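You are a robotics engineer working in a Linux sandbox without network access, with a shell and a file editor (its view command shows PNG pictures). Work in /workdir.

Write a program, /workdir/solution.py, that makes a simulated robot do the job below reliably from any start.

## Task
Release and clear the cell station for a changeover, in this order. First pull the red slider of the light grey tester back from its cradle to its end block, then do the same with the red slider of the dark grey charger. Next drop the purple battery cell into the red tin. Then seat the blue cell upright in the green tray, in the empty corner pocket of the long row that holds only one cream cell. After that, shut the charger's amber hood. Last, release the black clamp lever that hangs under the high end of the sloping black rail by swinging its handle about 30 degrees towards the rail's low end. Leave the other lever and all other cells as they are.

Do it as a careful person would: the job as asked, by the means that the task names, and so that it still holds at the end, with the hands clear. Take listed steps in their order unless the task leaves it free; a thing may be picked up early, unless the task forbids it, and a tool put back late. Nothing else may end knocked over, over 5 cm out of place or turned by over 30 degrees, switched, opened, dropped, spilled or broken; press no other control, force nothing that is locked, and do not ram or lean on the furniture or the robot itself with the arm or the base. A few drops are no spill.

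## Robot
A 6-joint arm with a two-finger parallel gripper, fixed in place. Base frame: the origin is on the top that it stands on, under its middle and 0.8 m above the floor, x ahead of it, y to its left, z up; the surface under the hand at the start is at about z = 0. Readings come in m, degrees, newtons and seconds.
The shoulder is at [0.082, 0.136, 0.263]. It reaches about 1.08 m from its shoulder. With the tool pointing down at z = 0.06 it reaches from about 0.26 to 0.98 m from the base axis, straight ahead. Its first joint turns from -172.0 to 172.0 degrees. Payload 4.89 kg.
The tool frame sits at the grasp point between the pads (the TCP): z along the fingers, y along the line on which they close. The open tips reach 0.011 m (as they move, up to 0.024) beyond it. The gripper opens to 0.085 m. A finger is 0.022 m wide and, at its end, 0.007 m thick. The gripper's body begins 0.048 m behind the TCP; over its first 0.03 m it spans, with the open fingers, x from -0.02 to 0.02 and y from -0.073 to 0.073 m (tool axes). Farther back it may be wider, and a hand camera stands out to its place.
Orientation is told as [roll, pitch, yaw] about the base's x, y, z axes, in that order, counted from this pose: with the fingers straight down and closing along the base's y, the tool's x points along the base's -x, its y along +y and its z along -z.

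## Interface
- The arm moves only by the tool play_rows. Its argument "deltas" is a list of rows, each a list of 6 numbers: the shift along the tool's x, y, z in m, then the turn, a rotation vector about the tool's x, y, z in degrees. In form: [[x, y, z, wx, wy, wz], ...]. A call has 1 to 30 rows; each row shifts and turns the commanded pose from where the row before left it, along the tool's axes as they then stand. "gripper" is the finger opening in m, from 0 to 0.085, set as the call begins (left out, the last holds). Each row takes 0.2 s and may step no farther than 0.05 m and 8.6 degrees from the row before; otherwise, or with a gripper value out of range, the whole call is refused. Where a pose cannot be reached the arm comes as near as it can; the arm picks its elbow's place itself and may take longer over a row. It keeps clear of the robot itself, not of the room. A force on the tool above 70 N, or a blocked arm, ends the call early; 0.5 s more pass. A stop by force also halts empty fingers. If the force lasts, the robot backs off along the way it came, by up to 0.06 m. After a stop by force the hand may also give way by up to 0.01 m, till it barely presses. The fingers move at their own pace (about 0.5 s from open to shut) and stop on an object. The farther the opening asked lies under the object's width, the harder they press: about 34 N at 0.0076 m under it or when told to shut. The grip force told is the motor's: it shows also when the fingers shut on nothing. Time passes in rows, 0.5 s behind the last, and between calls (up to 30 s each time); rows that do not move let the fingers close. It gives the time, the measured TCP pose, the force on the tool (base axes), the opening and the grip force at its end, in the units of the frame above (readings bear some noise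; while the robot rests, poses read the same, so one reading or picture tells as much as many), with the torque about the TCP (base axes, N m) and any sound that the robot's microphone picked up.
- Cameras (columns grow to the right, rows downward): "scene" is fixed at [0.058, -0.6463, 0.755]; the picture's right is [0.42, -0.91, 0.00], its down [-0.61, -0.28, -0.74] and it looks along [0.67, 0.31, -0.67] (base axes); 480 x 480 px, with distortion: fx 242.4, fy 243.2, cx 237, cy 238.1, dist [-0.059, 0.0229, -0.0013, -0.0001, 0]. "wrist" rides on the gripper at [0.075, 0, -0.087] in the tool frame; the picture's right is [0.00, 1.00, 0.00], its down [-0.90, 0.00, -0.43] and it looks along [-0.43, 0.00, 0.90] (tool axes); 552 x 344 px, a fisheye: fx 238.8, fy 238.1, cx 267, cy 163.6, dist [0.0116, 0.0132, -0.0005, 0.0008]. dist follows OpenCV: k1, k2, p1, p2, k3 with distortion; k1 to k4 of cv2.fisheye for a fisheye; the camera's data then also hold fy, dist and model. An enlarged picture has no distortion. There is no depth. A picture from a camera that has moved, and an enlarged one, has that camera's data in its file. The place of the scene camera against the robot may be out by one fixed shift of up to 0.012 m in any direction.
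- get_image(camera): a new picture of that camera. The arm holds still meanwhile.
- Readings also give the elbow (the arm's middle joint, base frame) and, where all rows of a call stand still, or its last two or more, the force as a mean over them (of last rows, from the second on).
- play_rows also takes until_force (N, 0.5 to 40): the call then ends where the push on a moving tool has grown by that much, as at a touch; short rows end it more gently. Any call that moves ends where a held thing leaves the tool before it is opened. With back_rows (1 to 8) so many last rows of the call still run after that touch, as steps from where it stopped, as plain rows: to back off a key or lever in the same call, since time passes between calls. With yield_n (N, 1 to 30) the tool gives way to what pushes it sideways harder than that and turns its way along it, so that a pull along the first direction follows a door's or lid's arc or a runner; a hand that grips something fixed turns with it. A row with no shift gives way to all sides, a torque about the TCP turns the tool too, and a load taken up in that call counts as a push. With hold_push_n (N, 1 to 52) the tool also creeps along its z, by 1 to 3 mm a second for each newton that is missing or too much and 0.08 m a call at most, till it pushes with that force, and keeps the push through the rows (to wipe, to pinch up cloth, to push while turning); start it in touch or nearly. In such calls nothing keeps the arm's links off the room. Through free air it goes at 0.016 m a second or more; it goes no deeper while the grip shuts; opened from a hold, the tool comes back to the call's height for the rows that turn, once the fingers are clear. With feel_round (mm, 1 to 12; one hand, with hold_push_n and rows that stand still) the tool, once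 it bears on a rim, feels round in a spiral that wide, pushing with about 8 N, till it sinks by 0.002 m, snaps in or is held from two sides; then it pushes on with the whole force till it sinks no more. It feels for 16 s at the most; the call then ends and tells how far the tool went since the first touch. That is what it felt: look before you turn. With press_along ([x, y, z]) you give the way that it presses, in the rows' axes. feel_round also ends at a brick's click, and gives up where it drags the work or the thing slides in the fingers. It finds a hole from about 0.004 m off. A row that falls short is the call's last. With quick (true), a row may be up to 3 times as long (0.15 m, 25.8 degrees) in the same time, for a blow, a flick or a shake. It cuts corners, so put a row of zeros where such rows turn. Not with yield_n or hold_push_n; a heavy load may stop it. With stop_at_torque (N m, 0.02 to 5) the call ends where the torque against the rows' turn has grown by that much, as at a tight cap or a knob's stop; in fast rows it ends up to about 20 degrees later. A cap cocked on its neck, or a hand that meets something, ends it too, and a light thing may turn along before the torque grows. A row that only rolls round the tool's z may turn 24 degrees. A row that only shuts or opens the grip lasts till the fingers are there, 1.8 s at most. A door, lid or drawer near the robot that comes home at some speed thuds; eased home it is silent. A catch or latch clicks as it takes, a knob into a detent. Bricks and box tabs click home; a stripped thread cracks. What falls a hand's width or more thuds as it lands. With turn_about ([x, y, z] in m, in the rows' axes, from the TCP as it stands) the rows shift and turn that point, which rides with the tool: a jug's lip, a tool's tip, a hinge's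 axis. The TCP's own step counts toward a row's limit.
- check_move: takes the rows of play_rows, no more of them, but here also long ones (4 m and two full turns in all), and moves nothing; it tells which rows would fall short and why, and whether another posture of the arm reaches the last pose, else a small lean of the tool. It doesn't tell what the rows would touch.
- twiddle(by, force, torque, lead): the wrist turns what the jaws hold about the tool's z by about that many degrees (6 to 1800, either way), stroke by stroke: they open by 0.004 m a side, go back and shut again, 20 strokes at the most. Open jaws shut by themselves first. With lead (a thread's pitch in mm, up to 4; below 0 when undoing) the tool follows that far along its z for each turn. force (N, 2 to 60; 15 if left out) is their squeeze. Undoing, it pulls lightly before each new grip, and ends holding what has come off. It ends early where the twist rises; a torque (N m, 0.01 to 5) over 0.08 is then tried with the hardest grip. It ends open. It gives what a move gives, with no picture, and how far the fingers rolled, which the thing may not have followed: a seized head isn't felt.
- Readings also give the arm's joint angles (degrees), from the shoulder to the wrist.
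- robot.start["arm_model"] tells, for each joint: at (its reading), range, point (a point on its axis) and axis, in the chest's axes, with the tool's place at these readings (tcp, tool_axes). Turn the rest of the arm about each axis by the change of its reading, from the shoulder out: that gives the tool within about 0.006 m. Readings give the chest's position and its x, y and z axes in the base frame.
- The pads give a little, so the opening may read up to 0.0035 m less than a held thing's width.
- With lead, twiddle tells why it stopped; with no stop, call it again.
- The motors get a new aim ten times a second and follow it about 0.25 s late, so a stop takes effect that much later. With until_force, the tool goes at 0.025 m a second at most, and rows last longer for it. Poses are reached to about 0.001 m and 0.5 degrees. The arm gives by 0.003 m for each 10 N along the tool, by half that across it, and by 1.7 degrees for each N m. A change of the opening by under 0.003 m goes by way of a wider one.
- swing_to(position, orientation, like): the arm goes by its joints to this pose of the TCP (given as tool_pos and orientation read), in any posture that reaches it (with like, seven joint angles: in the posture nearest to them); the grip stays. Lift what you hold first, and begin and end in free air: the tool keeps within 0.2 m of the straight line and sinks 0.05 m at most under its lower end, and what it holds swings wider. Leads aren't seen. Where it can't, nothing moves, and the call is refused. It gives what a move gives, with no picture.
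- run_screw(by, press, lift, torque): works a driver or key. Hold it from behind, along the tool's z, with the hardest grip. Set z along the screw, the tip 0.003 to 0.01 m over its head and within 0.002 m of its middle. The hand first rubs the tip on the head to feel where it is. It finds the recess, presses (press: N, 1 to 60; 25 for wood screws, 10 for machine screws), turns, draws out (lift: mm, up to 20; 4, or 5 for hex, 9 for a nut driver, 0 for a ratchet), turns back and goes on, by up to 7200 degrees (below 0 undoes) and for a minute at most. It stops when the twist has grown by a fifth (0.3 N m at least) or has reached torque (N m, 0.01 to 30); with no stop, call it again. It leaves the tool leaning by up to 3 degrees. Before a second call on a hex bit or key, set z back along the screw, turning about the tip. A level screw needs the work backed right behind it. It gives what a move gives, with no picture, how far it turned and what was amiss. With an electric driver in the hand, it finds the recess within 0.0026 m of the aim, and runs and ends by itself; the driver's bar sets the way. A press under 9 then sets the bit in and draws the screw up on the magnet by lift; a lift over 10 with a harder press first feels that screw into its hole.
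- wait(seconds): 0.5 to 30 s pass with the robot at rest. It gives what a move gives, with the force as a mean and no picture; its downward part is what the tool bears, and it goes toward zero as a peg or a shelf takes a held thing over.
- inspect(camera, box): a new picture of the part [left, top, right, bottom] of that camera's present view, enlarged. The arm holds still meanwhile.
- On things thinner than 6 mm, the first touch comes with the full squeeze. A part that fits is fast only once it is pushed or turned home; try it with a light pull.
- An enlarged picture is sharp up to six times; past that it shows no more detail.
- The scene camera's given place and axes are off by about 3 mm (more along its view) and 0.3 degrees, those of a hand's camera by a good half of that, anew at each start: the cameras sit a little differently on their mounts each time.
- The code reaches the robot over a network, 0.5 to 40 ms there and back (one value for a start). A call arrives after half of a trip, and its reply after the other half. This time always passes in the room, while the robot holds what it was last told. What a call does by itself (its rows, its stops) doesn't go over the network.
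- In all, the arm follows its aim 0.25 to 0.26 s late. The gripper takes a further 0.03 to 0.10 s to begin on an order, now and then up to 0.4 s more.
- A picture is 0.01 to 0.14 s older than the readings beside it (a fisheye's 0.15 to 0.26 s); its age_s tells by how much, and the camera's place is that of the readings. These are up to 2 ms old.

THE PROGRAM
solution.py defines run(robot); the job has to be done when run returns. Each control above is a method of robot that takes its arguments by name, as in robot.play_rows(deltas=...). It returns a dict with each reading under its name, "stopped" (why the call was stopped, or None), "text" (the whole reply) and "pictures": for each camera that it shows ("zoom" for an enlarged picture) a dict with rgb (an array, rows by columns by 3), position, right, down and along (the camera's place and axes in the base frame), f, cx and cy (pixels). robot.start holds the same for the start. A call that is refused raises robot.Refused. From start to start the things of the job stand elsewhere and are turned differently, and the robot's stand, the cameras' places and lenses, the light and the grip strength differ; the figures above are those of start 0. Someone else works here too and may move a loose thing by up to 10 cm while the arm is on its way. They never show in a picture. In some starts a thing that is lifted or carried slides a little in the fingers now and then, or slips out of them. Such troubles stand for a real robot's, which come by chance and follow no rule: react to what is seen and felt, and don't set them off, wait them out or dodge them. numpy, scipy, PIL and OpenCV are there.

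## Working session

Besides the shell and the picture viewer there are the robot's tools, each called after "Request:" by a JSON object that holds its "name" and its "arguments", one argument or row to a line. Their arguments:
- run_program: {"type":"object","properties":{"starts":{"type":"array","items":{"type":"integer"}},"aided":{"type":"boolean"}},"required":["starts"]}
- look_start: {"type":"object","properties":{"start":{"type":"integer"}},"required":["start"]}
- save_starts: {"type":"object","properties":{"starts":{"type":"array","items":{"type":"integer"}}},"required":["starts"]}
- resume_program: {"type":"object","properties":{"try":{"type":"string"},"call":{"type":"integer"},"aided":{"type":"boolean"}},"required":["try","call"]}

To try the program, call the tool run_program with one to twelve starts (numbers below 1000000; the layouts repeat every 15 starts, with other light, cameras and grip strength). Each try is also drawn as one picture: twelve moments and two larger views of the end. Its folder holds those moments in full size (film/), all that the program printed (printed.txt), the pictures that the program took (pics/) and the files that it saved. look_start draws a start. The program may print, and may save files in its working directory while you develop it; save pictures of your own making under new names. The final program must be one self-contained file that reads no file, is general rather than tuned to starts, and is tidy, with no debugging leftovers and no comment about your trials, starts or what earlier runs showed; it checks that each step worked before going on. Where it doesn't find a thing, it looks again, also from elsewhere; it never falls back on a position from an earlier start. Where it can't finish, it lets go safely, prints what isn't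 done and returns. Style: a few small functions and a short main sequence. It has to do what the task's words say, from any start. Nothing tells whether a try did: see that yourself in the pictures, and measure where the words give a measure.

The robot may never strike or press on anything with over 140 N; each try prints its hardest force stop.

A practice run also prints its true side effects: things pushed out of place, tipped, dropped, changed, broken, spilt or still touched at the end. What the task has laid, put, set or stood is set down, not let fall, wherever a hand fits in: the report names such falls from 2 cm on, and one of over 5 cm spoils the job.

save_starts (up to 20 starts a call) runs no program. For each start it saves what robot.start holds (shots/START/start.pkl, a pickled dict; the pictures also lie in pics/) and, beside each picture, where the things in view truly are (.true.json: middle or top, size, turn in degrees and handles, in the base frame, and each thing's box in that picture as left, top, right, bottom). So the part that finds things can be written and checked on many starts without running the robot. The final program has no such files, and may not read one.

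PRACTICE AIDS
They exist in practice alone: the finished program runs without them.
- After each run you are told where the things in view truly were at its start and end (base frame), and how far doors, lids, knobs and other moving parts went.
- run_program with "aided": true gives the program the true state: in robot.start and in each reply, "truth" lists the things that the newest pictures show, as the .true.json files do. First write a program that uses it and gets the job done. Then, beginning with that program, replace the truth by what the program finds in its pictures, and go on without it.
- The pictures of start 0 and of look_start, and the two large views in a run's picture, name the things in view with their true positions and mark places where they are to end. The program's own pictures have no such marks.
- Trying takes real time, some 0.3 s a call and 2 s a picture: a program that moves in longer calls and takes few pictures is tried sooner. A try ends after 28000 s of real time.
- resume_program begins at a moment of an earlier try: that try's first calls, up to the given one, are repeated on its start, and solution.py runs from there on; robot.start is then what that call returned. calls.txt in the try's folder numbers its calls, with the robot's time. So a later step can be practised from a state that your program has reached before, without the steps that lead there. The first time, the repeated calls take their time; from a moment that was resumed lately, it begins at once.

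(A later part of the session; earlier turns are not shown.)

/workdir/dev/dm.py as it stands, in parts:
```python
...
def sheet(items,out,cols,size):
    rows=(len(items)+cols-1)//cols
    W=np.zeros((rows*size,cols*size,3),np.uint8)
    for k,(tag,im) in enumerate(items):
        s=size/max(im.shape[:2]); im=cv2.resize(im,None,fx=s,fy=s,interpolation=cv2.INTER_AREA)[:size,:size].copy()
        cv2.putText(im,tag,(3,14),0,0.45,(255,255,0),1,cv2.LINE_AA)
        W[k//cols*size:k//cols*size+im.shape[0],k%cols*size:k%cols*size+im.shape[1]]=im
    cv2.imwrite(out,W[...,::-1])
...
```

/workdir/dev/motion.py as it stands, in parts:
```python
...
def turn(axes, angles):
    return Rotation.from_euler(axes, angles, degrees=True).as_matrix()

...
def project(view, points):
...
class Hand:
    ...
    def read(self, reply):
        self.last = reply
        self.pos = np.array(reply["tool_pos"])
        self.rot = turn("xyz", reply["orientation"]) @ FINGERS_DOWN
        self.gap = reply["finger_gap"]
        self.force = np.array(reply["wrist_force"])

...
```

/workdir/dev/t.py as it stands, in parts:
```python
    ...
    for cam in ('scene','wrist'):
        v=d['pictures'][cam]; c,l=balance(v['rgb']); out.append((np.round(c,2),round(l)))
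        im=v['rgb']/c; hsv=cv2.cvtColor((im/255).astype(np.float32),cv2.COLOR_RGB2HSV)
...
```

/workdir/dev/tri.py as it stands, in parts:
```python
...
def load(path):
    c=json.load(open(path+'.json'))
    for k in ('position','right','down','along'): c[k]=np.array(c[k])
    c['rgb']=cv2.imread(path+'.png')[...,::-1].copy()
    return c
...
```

```bash
cd /workdir; cat dev/e5.py; cat dev/dm.py; cat dev/kin.py; cat dev/mont.py
```

```text
import pickle
def run(robot):
    T={t['name']:t for t in robot.start['truth']}
    a_=np.array(T['red tester probe']['centre']); b_=np.array(T['red charger probe']['centre'])
    yaw=round(bearing(a_-b_)/45)*45; Rz=turn('z',yaw); o=a_*[1,1,0]
    S=lambda *p: o+Rz@np.array(p,float)
    h=Hand(robot); data=[]
    def keep(tag,v):
        for t in h.truth or []: T[t['name']]=t
        data.append(dict(tag=tag,view=v,truth=h.truth,pos=h.pos,rot=h.rot,gap=h.gap,o=o,yaw=yaw,T=dict(T)))
    def log(tag): print(tag,np.round(h.pos-h.aim[0],4),h.force,h.gap,h.last['joint angles'],[l for l in h.last['text'].split('\n') if 'heard' in l])
    def C(n): t=T[n]; return np.array(t.get('centre',t.get('top')))
    try:
        keep('scenezoom',h.zoom(S(-0.1,0,0.04),0.45,'scene'))
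        s=Rz.T@(h.pos-o)
        if s[1]>0.15: h.move(S(min(s[0],-0.1),0.15,s[2]))
        h.move(S(-0.1,-0.05,0.35),facing(yaw+80)); log('survey'); keep('survey',h.picture())
        R=facing(yaw+85,12)
        for n,x,y in (('tester',0,0),('charger',-0.291,-0.004)):
            h.move(S(x,y-0.01,0.2),R,gripper=0.04); h.move(S(x,y-0.01,0.15)); keep(n+'0',h.zoom(S(x,y,0.06),0.04))
            h.move(S(x+0.002,y-0.003,0.091),step=0.01,until_force=5); h.grip(0.010); log('knob')
            h.move(h.aim[0]+Rz@[0.02,0,0],step=0.002,until_force=9); log('pulled'); print(Rz.T@(h.pos-o))
            h.grip(0.035); h.move(S(x+0.013,y-0.01,0.15)); keep(n+'1',h.zoom(S(x+0.013,y,0.06),0.04)); h.move(S(x,y-0.01,0.2))
        def fetch(n):
            for k in range(3):
                c=C(n); hd=h.ahead(c)+8; r=np.hypot(*(c-h.axis)[:2]); lean=0 if r<0.84 else 20 if r<0.93 else 32
                other=C('blue returned cell' if 'purple' in n else 'purple returned cell')
                if np.linalg.norm((other-c)[:2])<0.07: hd=hd+(bearing(other-c)-hd+90)%180-90
                R=facing(hd,lean); d=turn('z',hd)[:,0]
                h.move([*(c[:2]+0.04*d[:2]*(r<0.84)),0.21],R,gripper=0.045); log('above'); keep(n[:4]+'0',h.zoom(c,0.07))
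                if np.linalg.norm(C(n)-c)>0.005: print('MOVED',c,C(n)); continue
                h.move([*c[:2],0.066]-0.06*R[:,2]); keep(n[:4]+'1',h.zoom(c,0.05))
                if np.linalg.norm(C(n)-c)>0.005: print('MOVED',c,C(n)); continue
                h.move([*c[:2],0.066],step=0.01,until_force=5); h.grip(0.0); log('gripped')
                h.move([*c[:2],0.09]); keep(n[:4]+'held',h.zoom(h.pos-0.025*UP,0.05))
                return c
        c=fetch('purple returned cell'); h.move([*c[:2],0.225]); log('up')
        t=C('red reject tin'); h.move([*t[:2],0.225],facing(h.ahead(t)+0)); log('over'); keep('tin0',h.zoom(t,0.12)); keep('purpheld',h.zoom(h.pos-0.025*UP,0.05))
        if np.linalg.norm(C('red reject tin')-t)>0.005: print('MOVED tin',t,C('red reject tin')); t=C('red reject tin'); h.move([*t[:2],0.225])
        h.move([*t[:2],0.15]); h.move([*t[:2],0.06],step=0.01,until_force=4); log('in'); h.grip(0.04); h.move([*t[:2],0.225]); keep('tin1',h.zoom(t,0.12))
        k=C('green finished tray pocket one')
        h.move(k+Rz@[0.019+0.06,0.04,0.2],facing(yaw-10,10)); keep('tray0',h.zoom(k+Rz@[0.019,0.057,0.02],0.12))
        c=fetch('blue returned cell'); h.move([*c[:2],0.17]); log('up')
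        k=C('green finished tray pocket one')
        h.move([*k[:2],0.17],facing(yaw)); log('over'); keep('tray1',h.zoom(k+Rz@[0.019,0.057,0.02],0.12)); k=C('green finished tray pocket one')
        h.move([*k[:2],0.105],step=0.02); log('hover'); keep('tray2',h.zoom(k+0.04*UP,0.05)); keep('blueheld',h.zoom(h.pos-0.025*UP,0.05))
        for z in (0.100,0.096,0.092,0.088):
            h.move([*k[:2],z],step=0.002,until_force=4); log('z')
        h.move([*k[:2],0.06],step=0.004,until_force=4); log('seated'); print(h.pos-k); h.grip(0.04); h.move([*k[:2],0.15]); keep('tray3',h.zoom(k+0.04*UP,0.07))
        piv=np.array([-0.330,0.040,0.045])
        def bar(ang):
            t=np.radians(ang+16.6); return S(*(piv+0.0956*np.array([0,-np.cos(t),np.sin(t)])))
        def hr(ang):
            R=facing(yaw,0,8+(80-ang)*0.75); return bar(ang)-0.015*R[:,2],R
        h.move([*k[:2],0.22]); p,R=hr(80)
        h.move(p-0.065*R[:,2],R,gripper=0.03); keep('hood0',h.zoom(bar(80),0.06)); keep('hoodscene0',h.zoom(bar(40),0.12,'scene'))
        h.move(p,step=0.01,until_force=5); h.grip(0.016); log('cage')
        h.follow([hr(a) for a in np.arange(76,7,-4)]); log('arc')
        h.follow([hr(a) for a in np.arange(7,-8,-0.7)],until_force=5); log('home'); print(Rz.T@(h.pos-hr(0)[0]))
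        h.move(h.aim[0]+0.001*UP-0.05*h.rot[:,2],step=0.015); log('out'); keep('hood1',h.zoom(bar(0),0.06))
        h.move(bar(0)+Rz@[0,-0.03,0.12],facing(yaw,0,10),gripper=0.05); keep('hood2',h.zoom(bar(0),0.06))
        R=facing(yaw+40,60); tip=S(0.283,0.276,0.166); z=R[:,2]; L=S(0.31,0.27,0.19)
        h.move(S(0.1,0.05,0.25),facing(yaw+20,30),gripper=0.085)
        h.move(S(0.24,0.11,0.23),facing(yaw+50,55)); log('v0'); keep('lever0',h.zoom(L,0.09))
        h.move(tip-0.13*z,R); log('v1'); keep('lever1',h.zoom(L,0.09))
        h.grip(0.0); h.move(tip-TIP*z,step=0.01,until_force=5); log('lever')
        h.move(h.aim[0]+Rz@[0.055,0,0.008],step=0.003,until_force=16); log('pushed'); print(Rz.T@(h.pos+TIP*z-o))
        h.move(h.aim[0]+Rz@[-0.012,0,-0.002]); h.move(tip-0.13*z,R); h.grip(0.085); keep('lever2',h.zoom(L,0.09))
        h.move(S(0.24,0.11,0.23),facing(yaw+50,55)); keep('lever3',h.zoom(L,0.09))
    finally:
        pickle.dump(data,open('data.pkl','wb'))
import pickle,sys,cv2,numpy as np,glob
def sheet(items,out,cols,size):
    rows=(len(items)+cols-1)//cols
    W=np.zeros((rows*size,cols*size,3),np.uint8)
    for k,(tag,im) in enumerate(items):
        s=size/max(im.shape[:2]); im=cv2.resize(im,None,fx=s,fy=s,interpolation=cv2.INTER_AREA)[:size,:size].copy()
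        cv2.putText(im,tag,(3,14),0,0.45,(255,255,0),1,cv2.LINE_AA)
        W[k//cols*size:k//cols*size+im.shape[0],k%cols*size:k%cols*size+im.shape[1]]=im
    cv2.imwrite(out,W[...,::-1])
if __name__=='__main__':
    items=[]
    for f in sys.argv[4:]:
        for d in pickle.load(open(f,'rb')):
            if sys.argv[3]=='all' or any(d['tag'].startswith(t) for t in sys.argv[3].split(',')): items.append((f.split('/')[-2][4:]+' '+d['tag'],d['view']['rgb']))
    sheet(items,'/tmp/a.png',int(sys.argv[1]),int(sys.argv[2]))
import pickle, numpy as np
from base import *
from scipy.optimize import least_squares
M=pickle.load(open('/workdir/shots/0/start.pkl','rb'))['arm_model']
IDX=[0,1,3,4,5,6]
AT=np.array(M['at'])[IDX]; PT=np.array(M['point'])[IDX]+[0,0,0.263]; AX=np.array(M['axis'])[IDX]; RG=np.array(M['range'])[IDX]
def fk(q):
    R=np.eye(3); t=np.zeros(3); pts=[]
    for i in range(6):
        pts.append(R@PT[i]+t)
        Ri=Rot.from_rotvec(unit(AX[i])*(q[i]-AT[i]),degrees=True).as_matrix()
        t=R@(PT[i]-Ri@PT[i])+t; R=R@Ri
    return R@(np.array(M['tcp'])+[0,0,0.263])+t, R@R0, np.array(pts)
def ik(p,R,q0=None):
    if q0 is None:
        az=np.degrees(np.arctan2(p[1],p[0]-0.06))-12
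        q0=[az,30,80,110,80,np.clip(az-ori_of(R)[2],-170,170)]
    def f(q):
        a,b,_=fk(q); return np.r_[(a-p)*10,Rot.from_matrix(b.T@R).as_rotvec()]
    r=least_squares(f,np.clip(q0,RG[:,0]+1e-3,RG[:,1]-1e-3),bounds=(RG[:,0],RG[:,1]),x_scale=50)
    return r.x,np.linalg.norm(r.fun)
if __name__=='__main__':
    print(fk([-43.7,32.6,91.0,125.5,40.1,-87.7])[0], ori_of(fk([-43.7,32.6,91.0,125.5,40.1,-87.7])[1]))
    for o in ([0.707,-0.328,0],[0.707,-0.378,0],[0.607,-0.328,0]):
      for phi in (30,40,50,60):
        for pit in (45,60,70,80):
            q,e=ik(np.array(o)+[0.345,0.26,0.18],down(phi,-pit))
            q2,e2=ik(np.array(o)+[0.24,0.2,0.18],down(phi,-pit))
            print(o,phi,pit,np.round(q),round(e,3),np.round(q2),round(e2,3))
import sys
from PIL import Image, ImageDraw
def mont(files, out, cols=3, scale=1.0):
    ims=[Image.open(f).convert('RGB') for f in files]
    w=max(i.width for i in ims); h=max(i.height for i in ims)
    rows=(len(ims)+cols-1)//cols
    W=Image.new('RGB',(w*cols,h*rows))
    for k,(i,f) in enumerate(zip(ims,files)):
        W.paste(i,(w*(k%cols),h*(k//cols)))
        ImageDraw.Draw(W).text((w*(k%cols)+3,h*(k//cols)+3),'/'.join(f.split('/')[-3:]),fill=(255,255,0))
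    if scale!=1: W=W.resize((int(W.width*scale),int(W.height*scale)),Image.LANCZOS)
    W.save(out)
if __name__=='__main__':
    mont(sys.argv[4:],sys.argv[1],int(sys.argv[2]),float(sys.argv[3]))
```

View /workdir/start0/pics/000_scene.png

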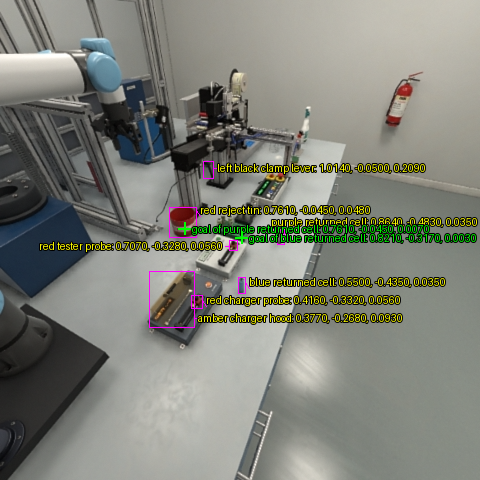

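```bash
cd /workdir/dev; python3 dm.py 6 300 all ../runs/006_start0/data.pkl; cp /tmp/a.png /tmp/b.png; python3 dm.py 4 450 scenezoom,survey ../runs/006_start*/data.pkl; python3 - <<'E'
import pickle
s=pickle.load(open('/workdir/shots/0/start.pkl','rb'))
print(s.keys()); print({k:(v if k!='rgb' else v.shape) for k,v in s['pictures']['scene'].items()}); print({k:(v if k!='rgb' else v.shape) for k,v in s['pictures']['wrist'].items()})
import json
print(open('/workdir/shots/0/pics/000_scene.true.json').read()[:2500].replace('\n','').replace('  ',''))
E
```

```text
dict_keys(['stopped', 'text', 'clock', 'tool_pos', 'orientation', 'wrist_force', 'torque', 'finger_gap', 'finger_force', 'joint angles', 'elbow', 'chest position', 'chest axes', 'pictures', 'arm_model'])
{'position': array([ 0.058 , -0.6463,  0.755 ]), 'right': array([ 0.4218, -0.9067,  0.    ]), 'down': array([-0.6089, -0.2833, -0.7409]), 'along': array([ 0.6718,  0.3125, -0.6716]), 'f': 242.4, 'cx': 237.0, 'cy': 238.1, 'fy': 243.2, 'dist': array([-0.059 ,  0.0229, -0.0013, -0.0001,  0.    ]), 'model': 'radial', 'age_s': 0.021, 'rgb': (480, 480, 3)}
{'position': array([0.5645, 0.0413, 0.5126]), 'right': array([-8.e-04,  1.e+00,  7.e-04]), 'down': array([9.022e-01, 5.000e-04, 4.314e-01]), 'along': array([ 4.314e-01,  9.000e-04, -9.022e-01]), 'f': 238.8, 'cx': 267.0, 'cy': 163.6, 'fy': 238.1, 'dist': array([ 0.0116,  0.0132, -0.0005,  0.0008]), 'model': 'fisheye', 'age_s': 0.208, 'rgb': (344, 552, 3)}
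{"time_s": 0.0, "things": [{"name": "red tester probe", "centre": [0.707, -0.328, 0.056], "handles": [[0.708, -0.328, 0.073]], "moves": "slides", "axis": [-1.0, 0.0, 0.0], "now": 0.013, "shut_open": [0.0, 0.013], "box": [229, 240, 237, 250]}, {"name": "red charger probe", "centre": [0.416, -0.332, 0.056], "handles": [[0.417, -0.332, 0.073]], "moves": "slides", "axis": [-1.0, 0.0, 0.0], "now": 0.013, "shut_open": [0.0, 0.013], "box": [191, 295, 202, 308]}, {"name": "purple returned cell", "centre": [0.864, -0.483, 0.035], "size": [0.021, 0.021, 0.07], "yaw": -2.0, "tilt": 0, "foot_top_z": [0.0, 0.07], "box": [277, 230, 284, 244]}, {"name": "red reject tin", "centre": [0.761, -0.045, 0.048], "size": [0.116, 0.113, 0.095], "yaw": 154.0, "tilt": 0, "foot_top_z": [0.0, 0.095], "box": [169, 207, 196, 237]}, {"name": "blue returned cell", "centre": [0.55, -0.435, 0.035], "size": [0.021, 0.021, 0.07], "yaw": 0.0, "tilt": 0, "foot_top_z": [0.0, 0.07], "box": [238, 277, 245, 293]}, {"name": "green finished tray pocket one", "top": [0.821, -0.317, 0.003], "size": [0.024, 0.024], "yaw": 0.0}, {"name": "amber charger hood", "centre": [0.377, -0.268, 0.093], "handles": [[0.377, -0.277, 0.14]], "moves": "turns", "axis": [-1.0, 0.0, 0.0], "pivot": [0.377, -0.288, 0.045], "now": 80.0, "shut_open": [0.0, 80.0], "box": [149, 271, 194, 327]}, {"name": "left black clamp lever", "centre": [1.014, -0.05, 0.209], "handles": [[1.015, -0.06, 0.182]], "moves": "turns", "axis": [0.0, -1.0, 0.0], "pivot": [1.013, -0.054, 0.23], "now": -0.0, "shut_open": [0.0, 32.0], "box": [203, 161, 213, 178]}]}
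```

View /tmp/b.png

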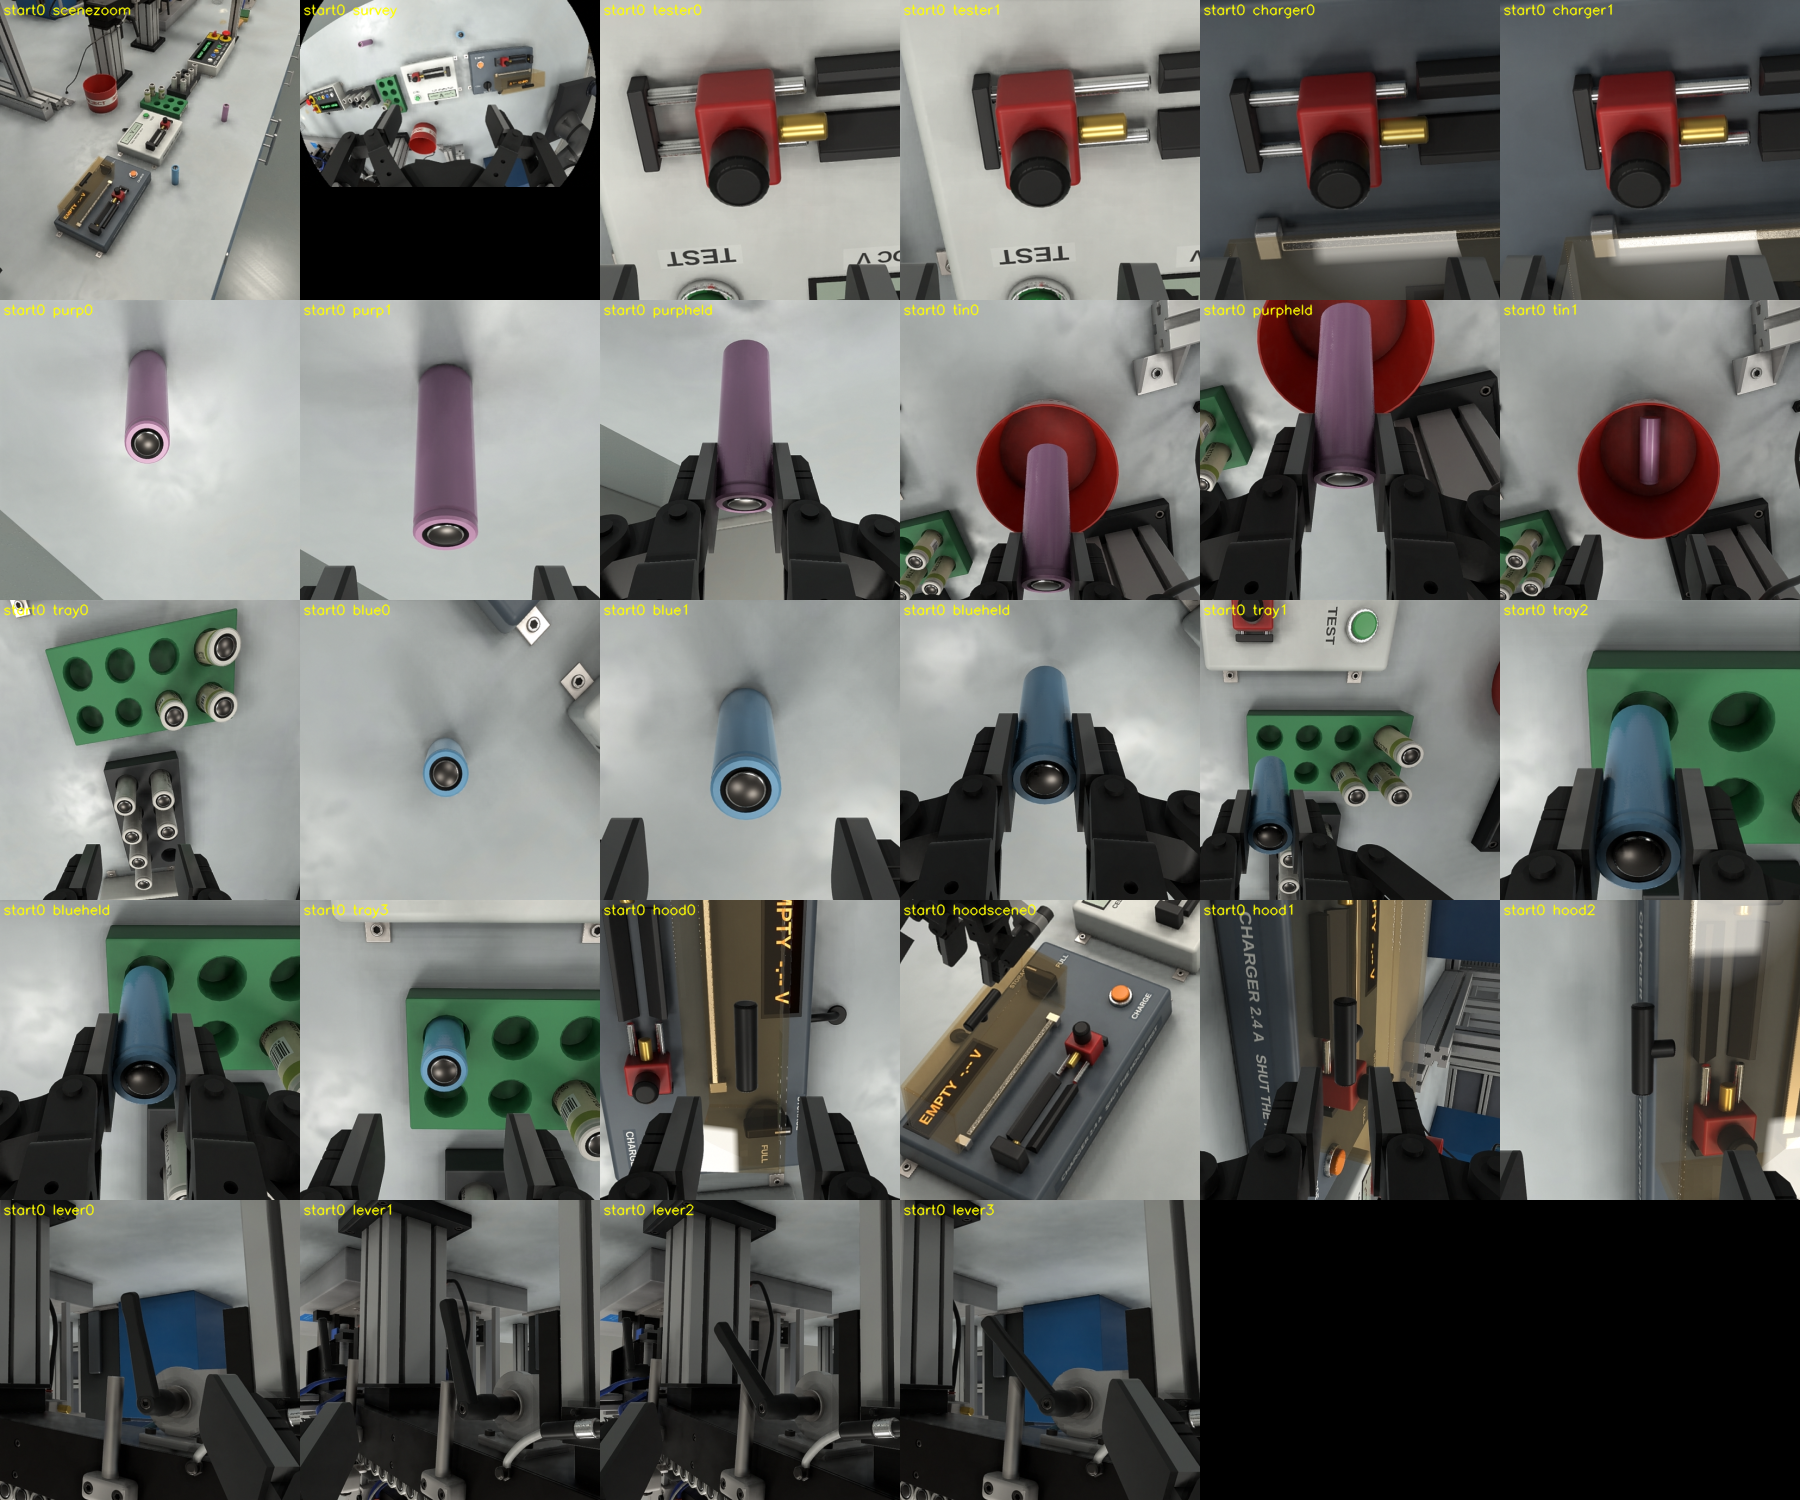

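View /tmp/a.png

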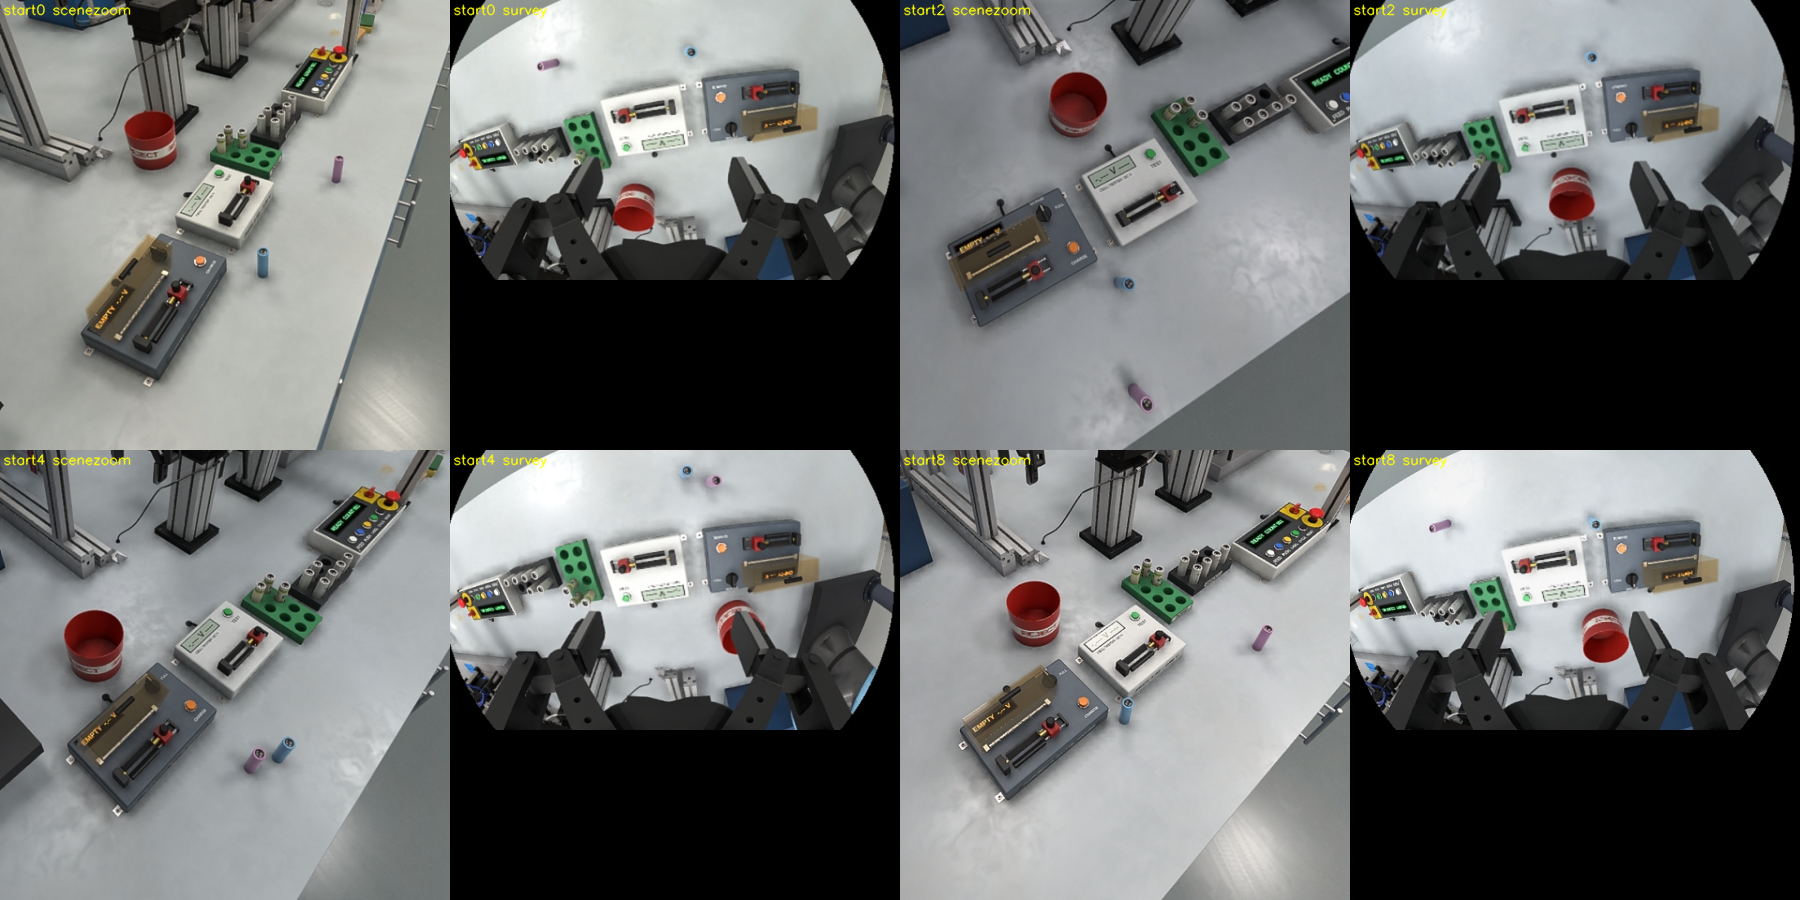

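```bash
cd /workdir/dev; cat > lay.py <<'E'
import pickle,json,glob,numpy as np
def truth(n):
    T={}
    for m in [n]+[k for k in range(n%15,55,15)]:
        for c in ('scene','wrist'):
            try:
                for t in json.load(open(f'/workdir/shots/{m}/pics/000_{c}.true.json'))['things']: T.setdefault(t['name'],t)
            except FileNotFoundError: pass
    return T
def frame(T):
    a=np.array(T['red tester probe']['centre']); b=np.array(T['red charger probe']['centre'])
    yaw=round(np.degrees(np.arctan2(*(a-b)[1::-1]))/45)*45
    c,s=np.cos(np.radians(yaw)),np.sin(np.radians(yaw))
    return a*[1,1,0],yaw,np.array([[c,-s,0],[s,c,0],[0,0,1]])
if __name__=='__main__':
    np.set_printoptions(suppress=True,precision=2)
    for n in range(15):
        T=truth(n); o,yaw,R=frame(T)
        f=lambda p:(R.T@(np.array(p)-o))[:2]
        C=lambda k:f(T[k].get('centre',T[k].get('top')))
        print(n,yaw,o[:2],'ax',f([0.06,0,0]),'pur',C('purple returned cell'),'blu',C('blue returned cell'),'tin',C('red reject tin'),'pock',C('green finished tray pocket one'),T['green finished tray pocket one']['yaw'])
    P=[]
    for n in range(55):
        s=pickle.load(open(f'/workdir/shots/{n}/start.pkl','rb')); o,yaw,R=frame(truth(n))
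        P.append([n,yaw,*(R.T@(s['tool_pos']-o)),*s['orientation'],*s['pictures']['scene']['position'],s['pictures']['scene']['f']])
    P=np.array(P); print(P[:30])
E
python3 lay.py
```

```text
0 0 [ 0.71 -0.33] ax [-0.65  0.33] pur [ 0.16 -0.15] blu [-0.16 -0.11] tin [0.05 0.28] pock [0.11 0.01] 0.0
1 0 [ 0.71 -0.33] ax [-0.65  0.33] pur [ 0.19 -0.06] blu [-0.16 -0.07] tin [-0.17  0.36] pock [0.11 0.05] 0.0
2 -45 [ 0.27 -0.73] ax [-0.66  0.37] pur [-0.22 -0.24] blu [-0.16 -0.09] tin [-0.06  0.24] pock [0.11 0.02] -45.0
3 90 [0.33 0.61] ax [-0.61  0.27] pur [ 0.19 -0.22] blu [-0.16 -0.08] tin [-0.08  0.24] pock [0.11 0.04] 90.0
4 0 [ 0.61 -0.33] ax [-0.55  0.33] pur [-0.21 -0.14] blu [-0.16 -0.17] tin [-0.25  0.22] pock [ 0.11 -0.05] 0.0
5 0 [ 0.71 -0.33] ax [-0.65  0.33] pur [-0.04 -0.07] blu [-0.16 -0.07] tin [-0.22  0.25] pock [0.11 0.05] 0.0
6 -45 [ 0.27 -0.73] ax [-0.66  0.37] pur [-0.14 -0.28] blu [-0.16 -0.09] tin [-0.17  0.29] pock [0.11 0.02] -45.0
7 45 [0.66 0.2 ] ax [-0.56  0.29] pur [-0.07 -0.2 ] blu [-0.16 -0.06] tin [-0.25  0.36] pock [0.11 0.05] 45.0
8 0 [ 0.71 -0.38] ax [-0.65  0.38] pur [ 0.19 -0.14] blu [-0.16 -0.07] tin [-0.15  0.23] pock [0.11 0.05] 0.0
9 45 [0.7  0.23] ax [-0.62  0.29] pur [-0.14 -0.15] blu [-0.16 -0.08] tin [-0.17  0.32] pock [0.11 0.03] 45.0
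10 0 [ 0.71 -0.33] ax [-0.65  0.33] pur [ 0.04 -0.2 ] blu [-0.16 -0.11] tin [-0.15  0.2 ] pock [0.11 0.01] 0.0
11 0 [ 0.71 -0.38] ax [-0.65  0.38] pur [-0.2  -0.18] blu [-0.16 -0.08] tin [-0.16  0.2 ] pock [0.11 0.04] 0.0
12 0 [ 0.71 -0.33] ax [-0.65  0.33] pur [-0.12 -0.1 ] blu [-0.16 -0.09] tin [-0.17  0.37] pock [0.11 0.02] 0.0
13 0 [ 0.61 -0.33] ax [-0.55  0.33] pur [-0.19 -0.19] blu [-0.16 -0.04] tin [-0.02  0.22] pock [0.11 0.07] 0.0
14 0 [ 0.61 -0.33] ax [-0.55  0.33] pur [-0.05 -0.07] blu [-0.16 -0.06] tin [-0.19  0.41] pock [0.11 0.06] 0.0
[[  0.     0.    -0.07   0.37   0.43   0.     0.     0.     0.06  -0.65
    0.76 242.4 ]
 [  1.     0.    -0.18   0.5    0.37   0.     0.     0.     0.22  -0.64
    0.77 263.7 ]
 [  2.   -45.    -0.24   0.38   0.42   0.     0.     0.     0.05  -0.5
    0.77 172.3 ]
 [  3.    90.    -0.2   -0.06   0.4    0.     0.     0.     0.22   0.65
    0.75 171.  ]
 [  4.     0.    -0.1    0.25   0.38   0.     0.     0.     0.06  -0.49
    0.77 232.8 ]
 [  5.     0.    -0.37  -0.13   0.35   0.     0.     0.     0.4   -0.5
    0.59 193.8 ]
 [  6.   -45.    -0.34  -0.1    0.42   0.     0.     0.1    0.4   -0.5
    0.61 171.  ]
 [  7.    45.    -0.16  -0.13   0.4    0.     0.     0.     0.23  -0.64
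    0.77 246.2 ]
 [  8.     0.    -0.08   0.35   0.33   0.     0.     0.     0.23  -0.64
    0.77 261.3 ]
 [  9.    45.    -0.44  -0.26   0.41  -0.1    0.     0.     0.4   -0.64
    0.6  223.2 ]
 [ 10.     0.    -0.14   0.07   0.33  -0.1    0.     0.     0.4   -0.64
    0.76 210.5 ]
 [ 11.     0.    -0.28   0.49   0.41   0.     0.     0.     0.06  -0.49
    0.61 198.1 ]
 [ 12.     0.    -0.08   0.31   0.33   0.     0.     0.     0.06  -0.64
    0.61 248.5 ]
 [ 13.     0.    -0.13   0.09   0.35   0.     0.     0.     0.06  -0.65
    0.77 209.1 ]
 [ 14.     0.    -0.03   0.31   0.35   0.     0.     0.     0.4   -0.64
    0.61 216.4 ]
 [ 15.     0.    -0.17   0.49   0.33   0.     0.     0.     0.06  -0.64
    0.6  236.7 ]
 [ 16.     0.    -0.18   0.53   0.35   0.     0.     0.     0.23  -0.5
    0.77 197.6 ]
 [ 17.   -45.    -0.17   0.16   0.38   0.     0.     0.     0.22  -0.65
    0.76 196.1 ]
 [ 18.    90.    -0.31  -0.07   0.32   0.     0.1    0.1    0.4    0.65
    0.75 219.2 ]
 [ 19.     0.    -0.29   0.04   0.41  -0.1    0.     0.1    0.4   -0.49
    0.61 198.1 ]
 [ 20.     0.    -0.15   0.45   0.33   0.     0.     0.     0.22  -0.64
    0.6  234.9 ]
 [ 21.   -45.    -0.35  -0.36   0.43   0.     0.     0.     0.4   -0.5
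    0.77 173.3 ]
 [ 22.    45.    -0.2   -0.09   0.39   0.     0.     0.     0.4   -0.49
    0.61 231.7 ]
 [ 23.     0.    -0.44  -0.18   0.42   0.     0.     0.     0.4   -0.64
    0.77 194.2 ]
 [ 24.    45.    -0.24  -0.01   0.32   0.     0.     0.     0.05  -0.49
    0.6  211.6 ]
 [ 25.     0.    -0.35  -0.11   0.36   0.     0.     0.     0.06  -0.5
    0.6  265.1 ]
 [ 26.     0.    -0.14   0.19   0.39   0.     0.     0.     0.06  -0.64
    0.61 189.3 ]
 [ 27.     0.    -0.13   0.43   0.41   0.     0.     0.     0.06  -0.64
    0.77 190.4 ]
 [ 28.     0.    -0.16   0.41   0.33   0.     0.     0.     0.06  -0.49
    0.77 251.  ]
 [ 29.     0.    -0.23  -0.06   0.39   0.     0.     0.     0.23  -0.65
    0.77 188.3 ]]
```

```bash
cd /workdir/dev; cat > st.py <<'E'
import pickle,glob,numpy as np,cv2
from motion import *
from dm import sheet
items=[]
for n in (0,2,4,8):
    D=pickle.load(open(f'../runs/006_start{n}/data.pkl','rb'))
    for d in D:
        if d['tag'] in ('scenezoom','survey','charger0','purp0','blue0','tray1') and n in (2,4,8):
            rgb=cv2.GaussianBlur(d['view']['rgb'].astype(np.float32),(0,0),1)
            hsv=cv2.cvtColor(rgb/255,cv2.COLOR_RGB2HSV)
            out=hsv.copy(); out[...,2]=np.clip(hsv[...,1]/0.7,0,1)//0.1428*0.1428+0.0; out[...,1]=1
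            items.append((f"{n} {d['tag']}",(cv2.cvtColor(out,cv2.COLOR_HSV2RGB)*255).astype(np.uint8)))
sheet(items,'/tmp/a.png',6,320)
for n in (0,2,4,8):
    D=pickle.load(open(f'../runs/006_start{n}/data.pkl','rb'))
    for d in D:
        v=d['view']; hsv=cv2.cvtColor(cv2.GaussianBlur(v['rgb'].astype(np.float32),(0,0),1.5)/255,cv2.COLOR_RGB2HSV)
        S=lambda *p:d['o']+turn('z',d['yaw'])@p
        at=lambda p:np.round(hsv[tuple(np.clip(project(v,p).astype(int)[::-1],0,np.array(hsv.shape[:2])-1))],2).tolist()
        if d['tag']=='charger0': print(n,'charger',np.round(at(S(-0.291,-0.025,0.04)),2))
        if d['tag'] in('blue1','purp1'):
            c=np.array(d['T'][('blue' if d['tag'][0]=='b' else 'purple')+' returned cell']['centre']); print(n,d['tag'],np.round(at(c-[0,0,0.015]),2),np.round(at(c+[0.03,0.03,-0.035]),2))
        if d['tag']=='scenezoom':
            print(n,'scene',*[np.round(at(np.array(d['T'][k+' returned cell']['centre'])),2) for k in('blue','purple')],np.round(at(S(-0.23,0.03,0.04)),2),np.round(at(S(-0.209,-0.002,0.047)),2))
E
python3 st.py
```

```text
0 scene [202.02   0.41   0.47] [3.2021e+02 2.4000e-01 4.8000e-01] [1.9407e+02 5.0000e-02 4.3000e-01] [23.82  0.62  0.91]
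0 charger [2.2526e+02 9.0000e-02 2.0000e-01]
0 purp1 [3.0915e+02 2.3000e-01 4.2000e-01] [1.5235e+02 2.0000e-02 7.7000e-01]
0 blue1 [204.33   0.35   0.47] [1.4703e+02 3.0000e-02 7.1000e-01]
2 scene [207.45   0.35   0.44] [3.0863e+02 2.1000e-01 5.0000e-01] [2.182e+02 1.400e-01 3.500e-01] [23.97  0.68  0.72]
2 charger [2.1818e+02 1.3000e-01 2.7000e-01]
2 purp1 [2.0227e+02 6.0000e-02 7.1000e-01] [2.0144e+02 6.0000e-02 6.3000e-01]
2 blue1 [207.79   0.38   0.42] [1.9969e+02 8.0000e-02 5.5000e-01]
4 scene [209.13   0.37   0.41] [2.9833e+02 1.6000e-01 3.7000e-01] [2.1207e+02 1.4000e-01 3.6000e-01] [25.19  0.71  0.7 ]
4 charger [2.2428e+02 1.1000e-01 3.3000e-01]
4 purp1 [3.028e+02 1.800e-01 4.100e-01] [2.0116e+02 3.0000e-02 7.4000e-01]
4 blue1 [207.17   0.37   0.5 ] [1.9061e+02 3.0000e-02 7.4000e-01]
8 scene [206.45   0.39   0.53] [3.1078e+02 2.5000e-01 5.2000e-01] [2.1356e+02 1.1000e-01 4.6000e-01] [25.24  0.66  0.93]
8 charger [2.2028e+02 1.3000e-01 3.3000e-01]
8 purp1 [2.9881e+02 2.2000e-01 4.1000e-01] [2.1451e+02 5.0000e-02 8.1000e-01]
8 blue1 [208.2    0.34   0.45] [29.57  0.04  0.34]
```

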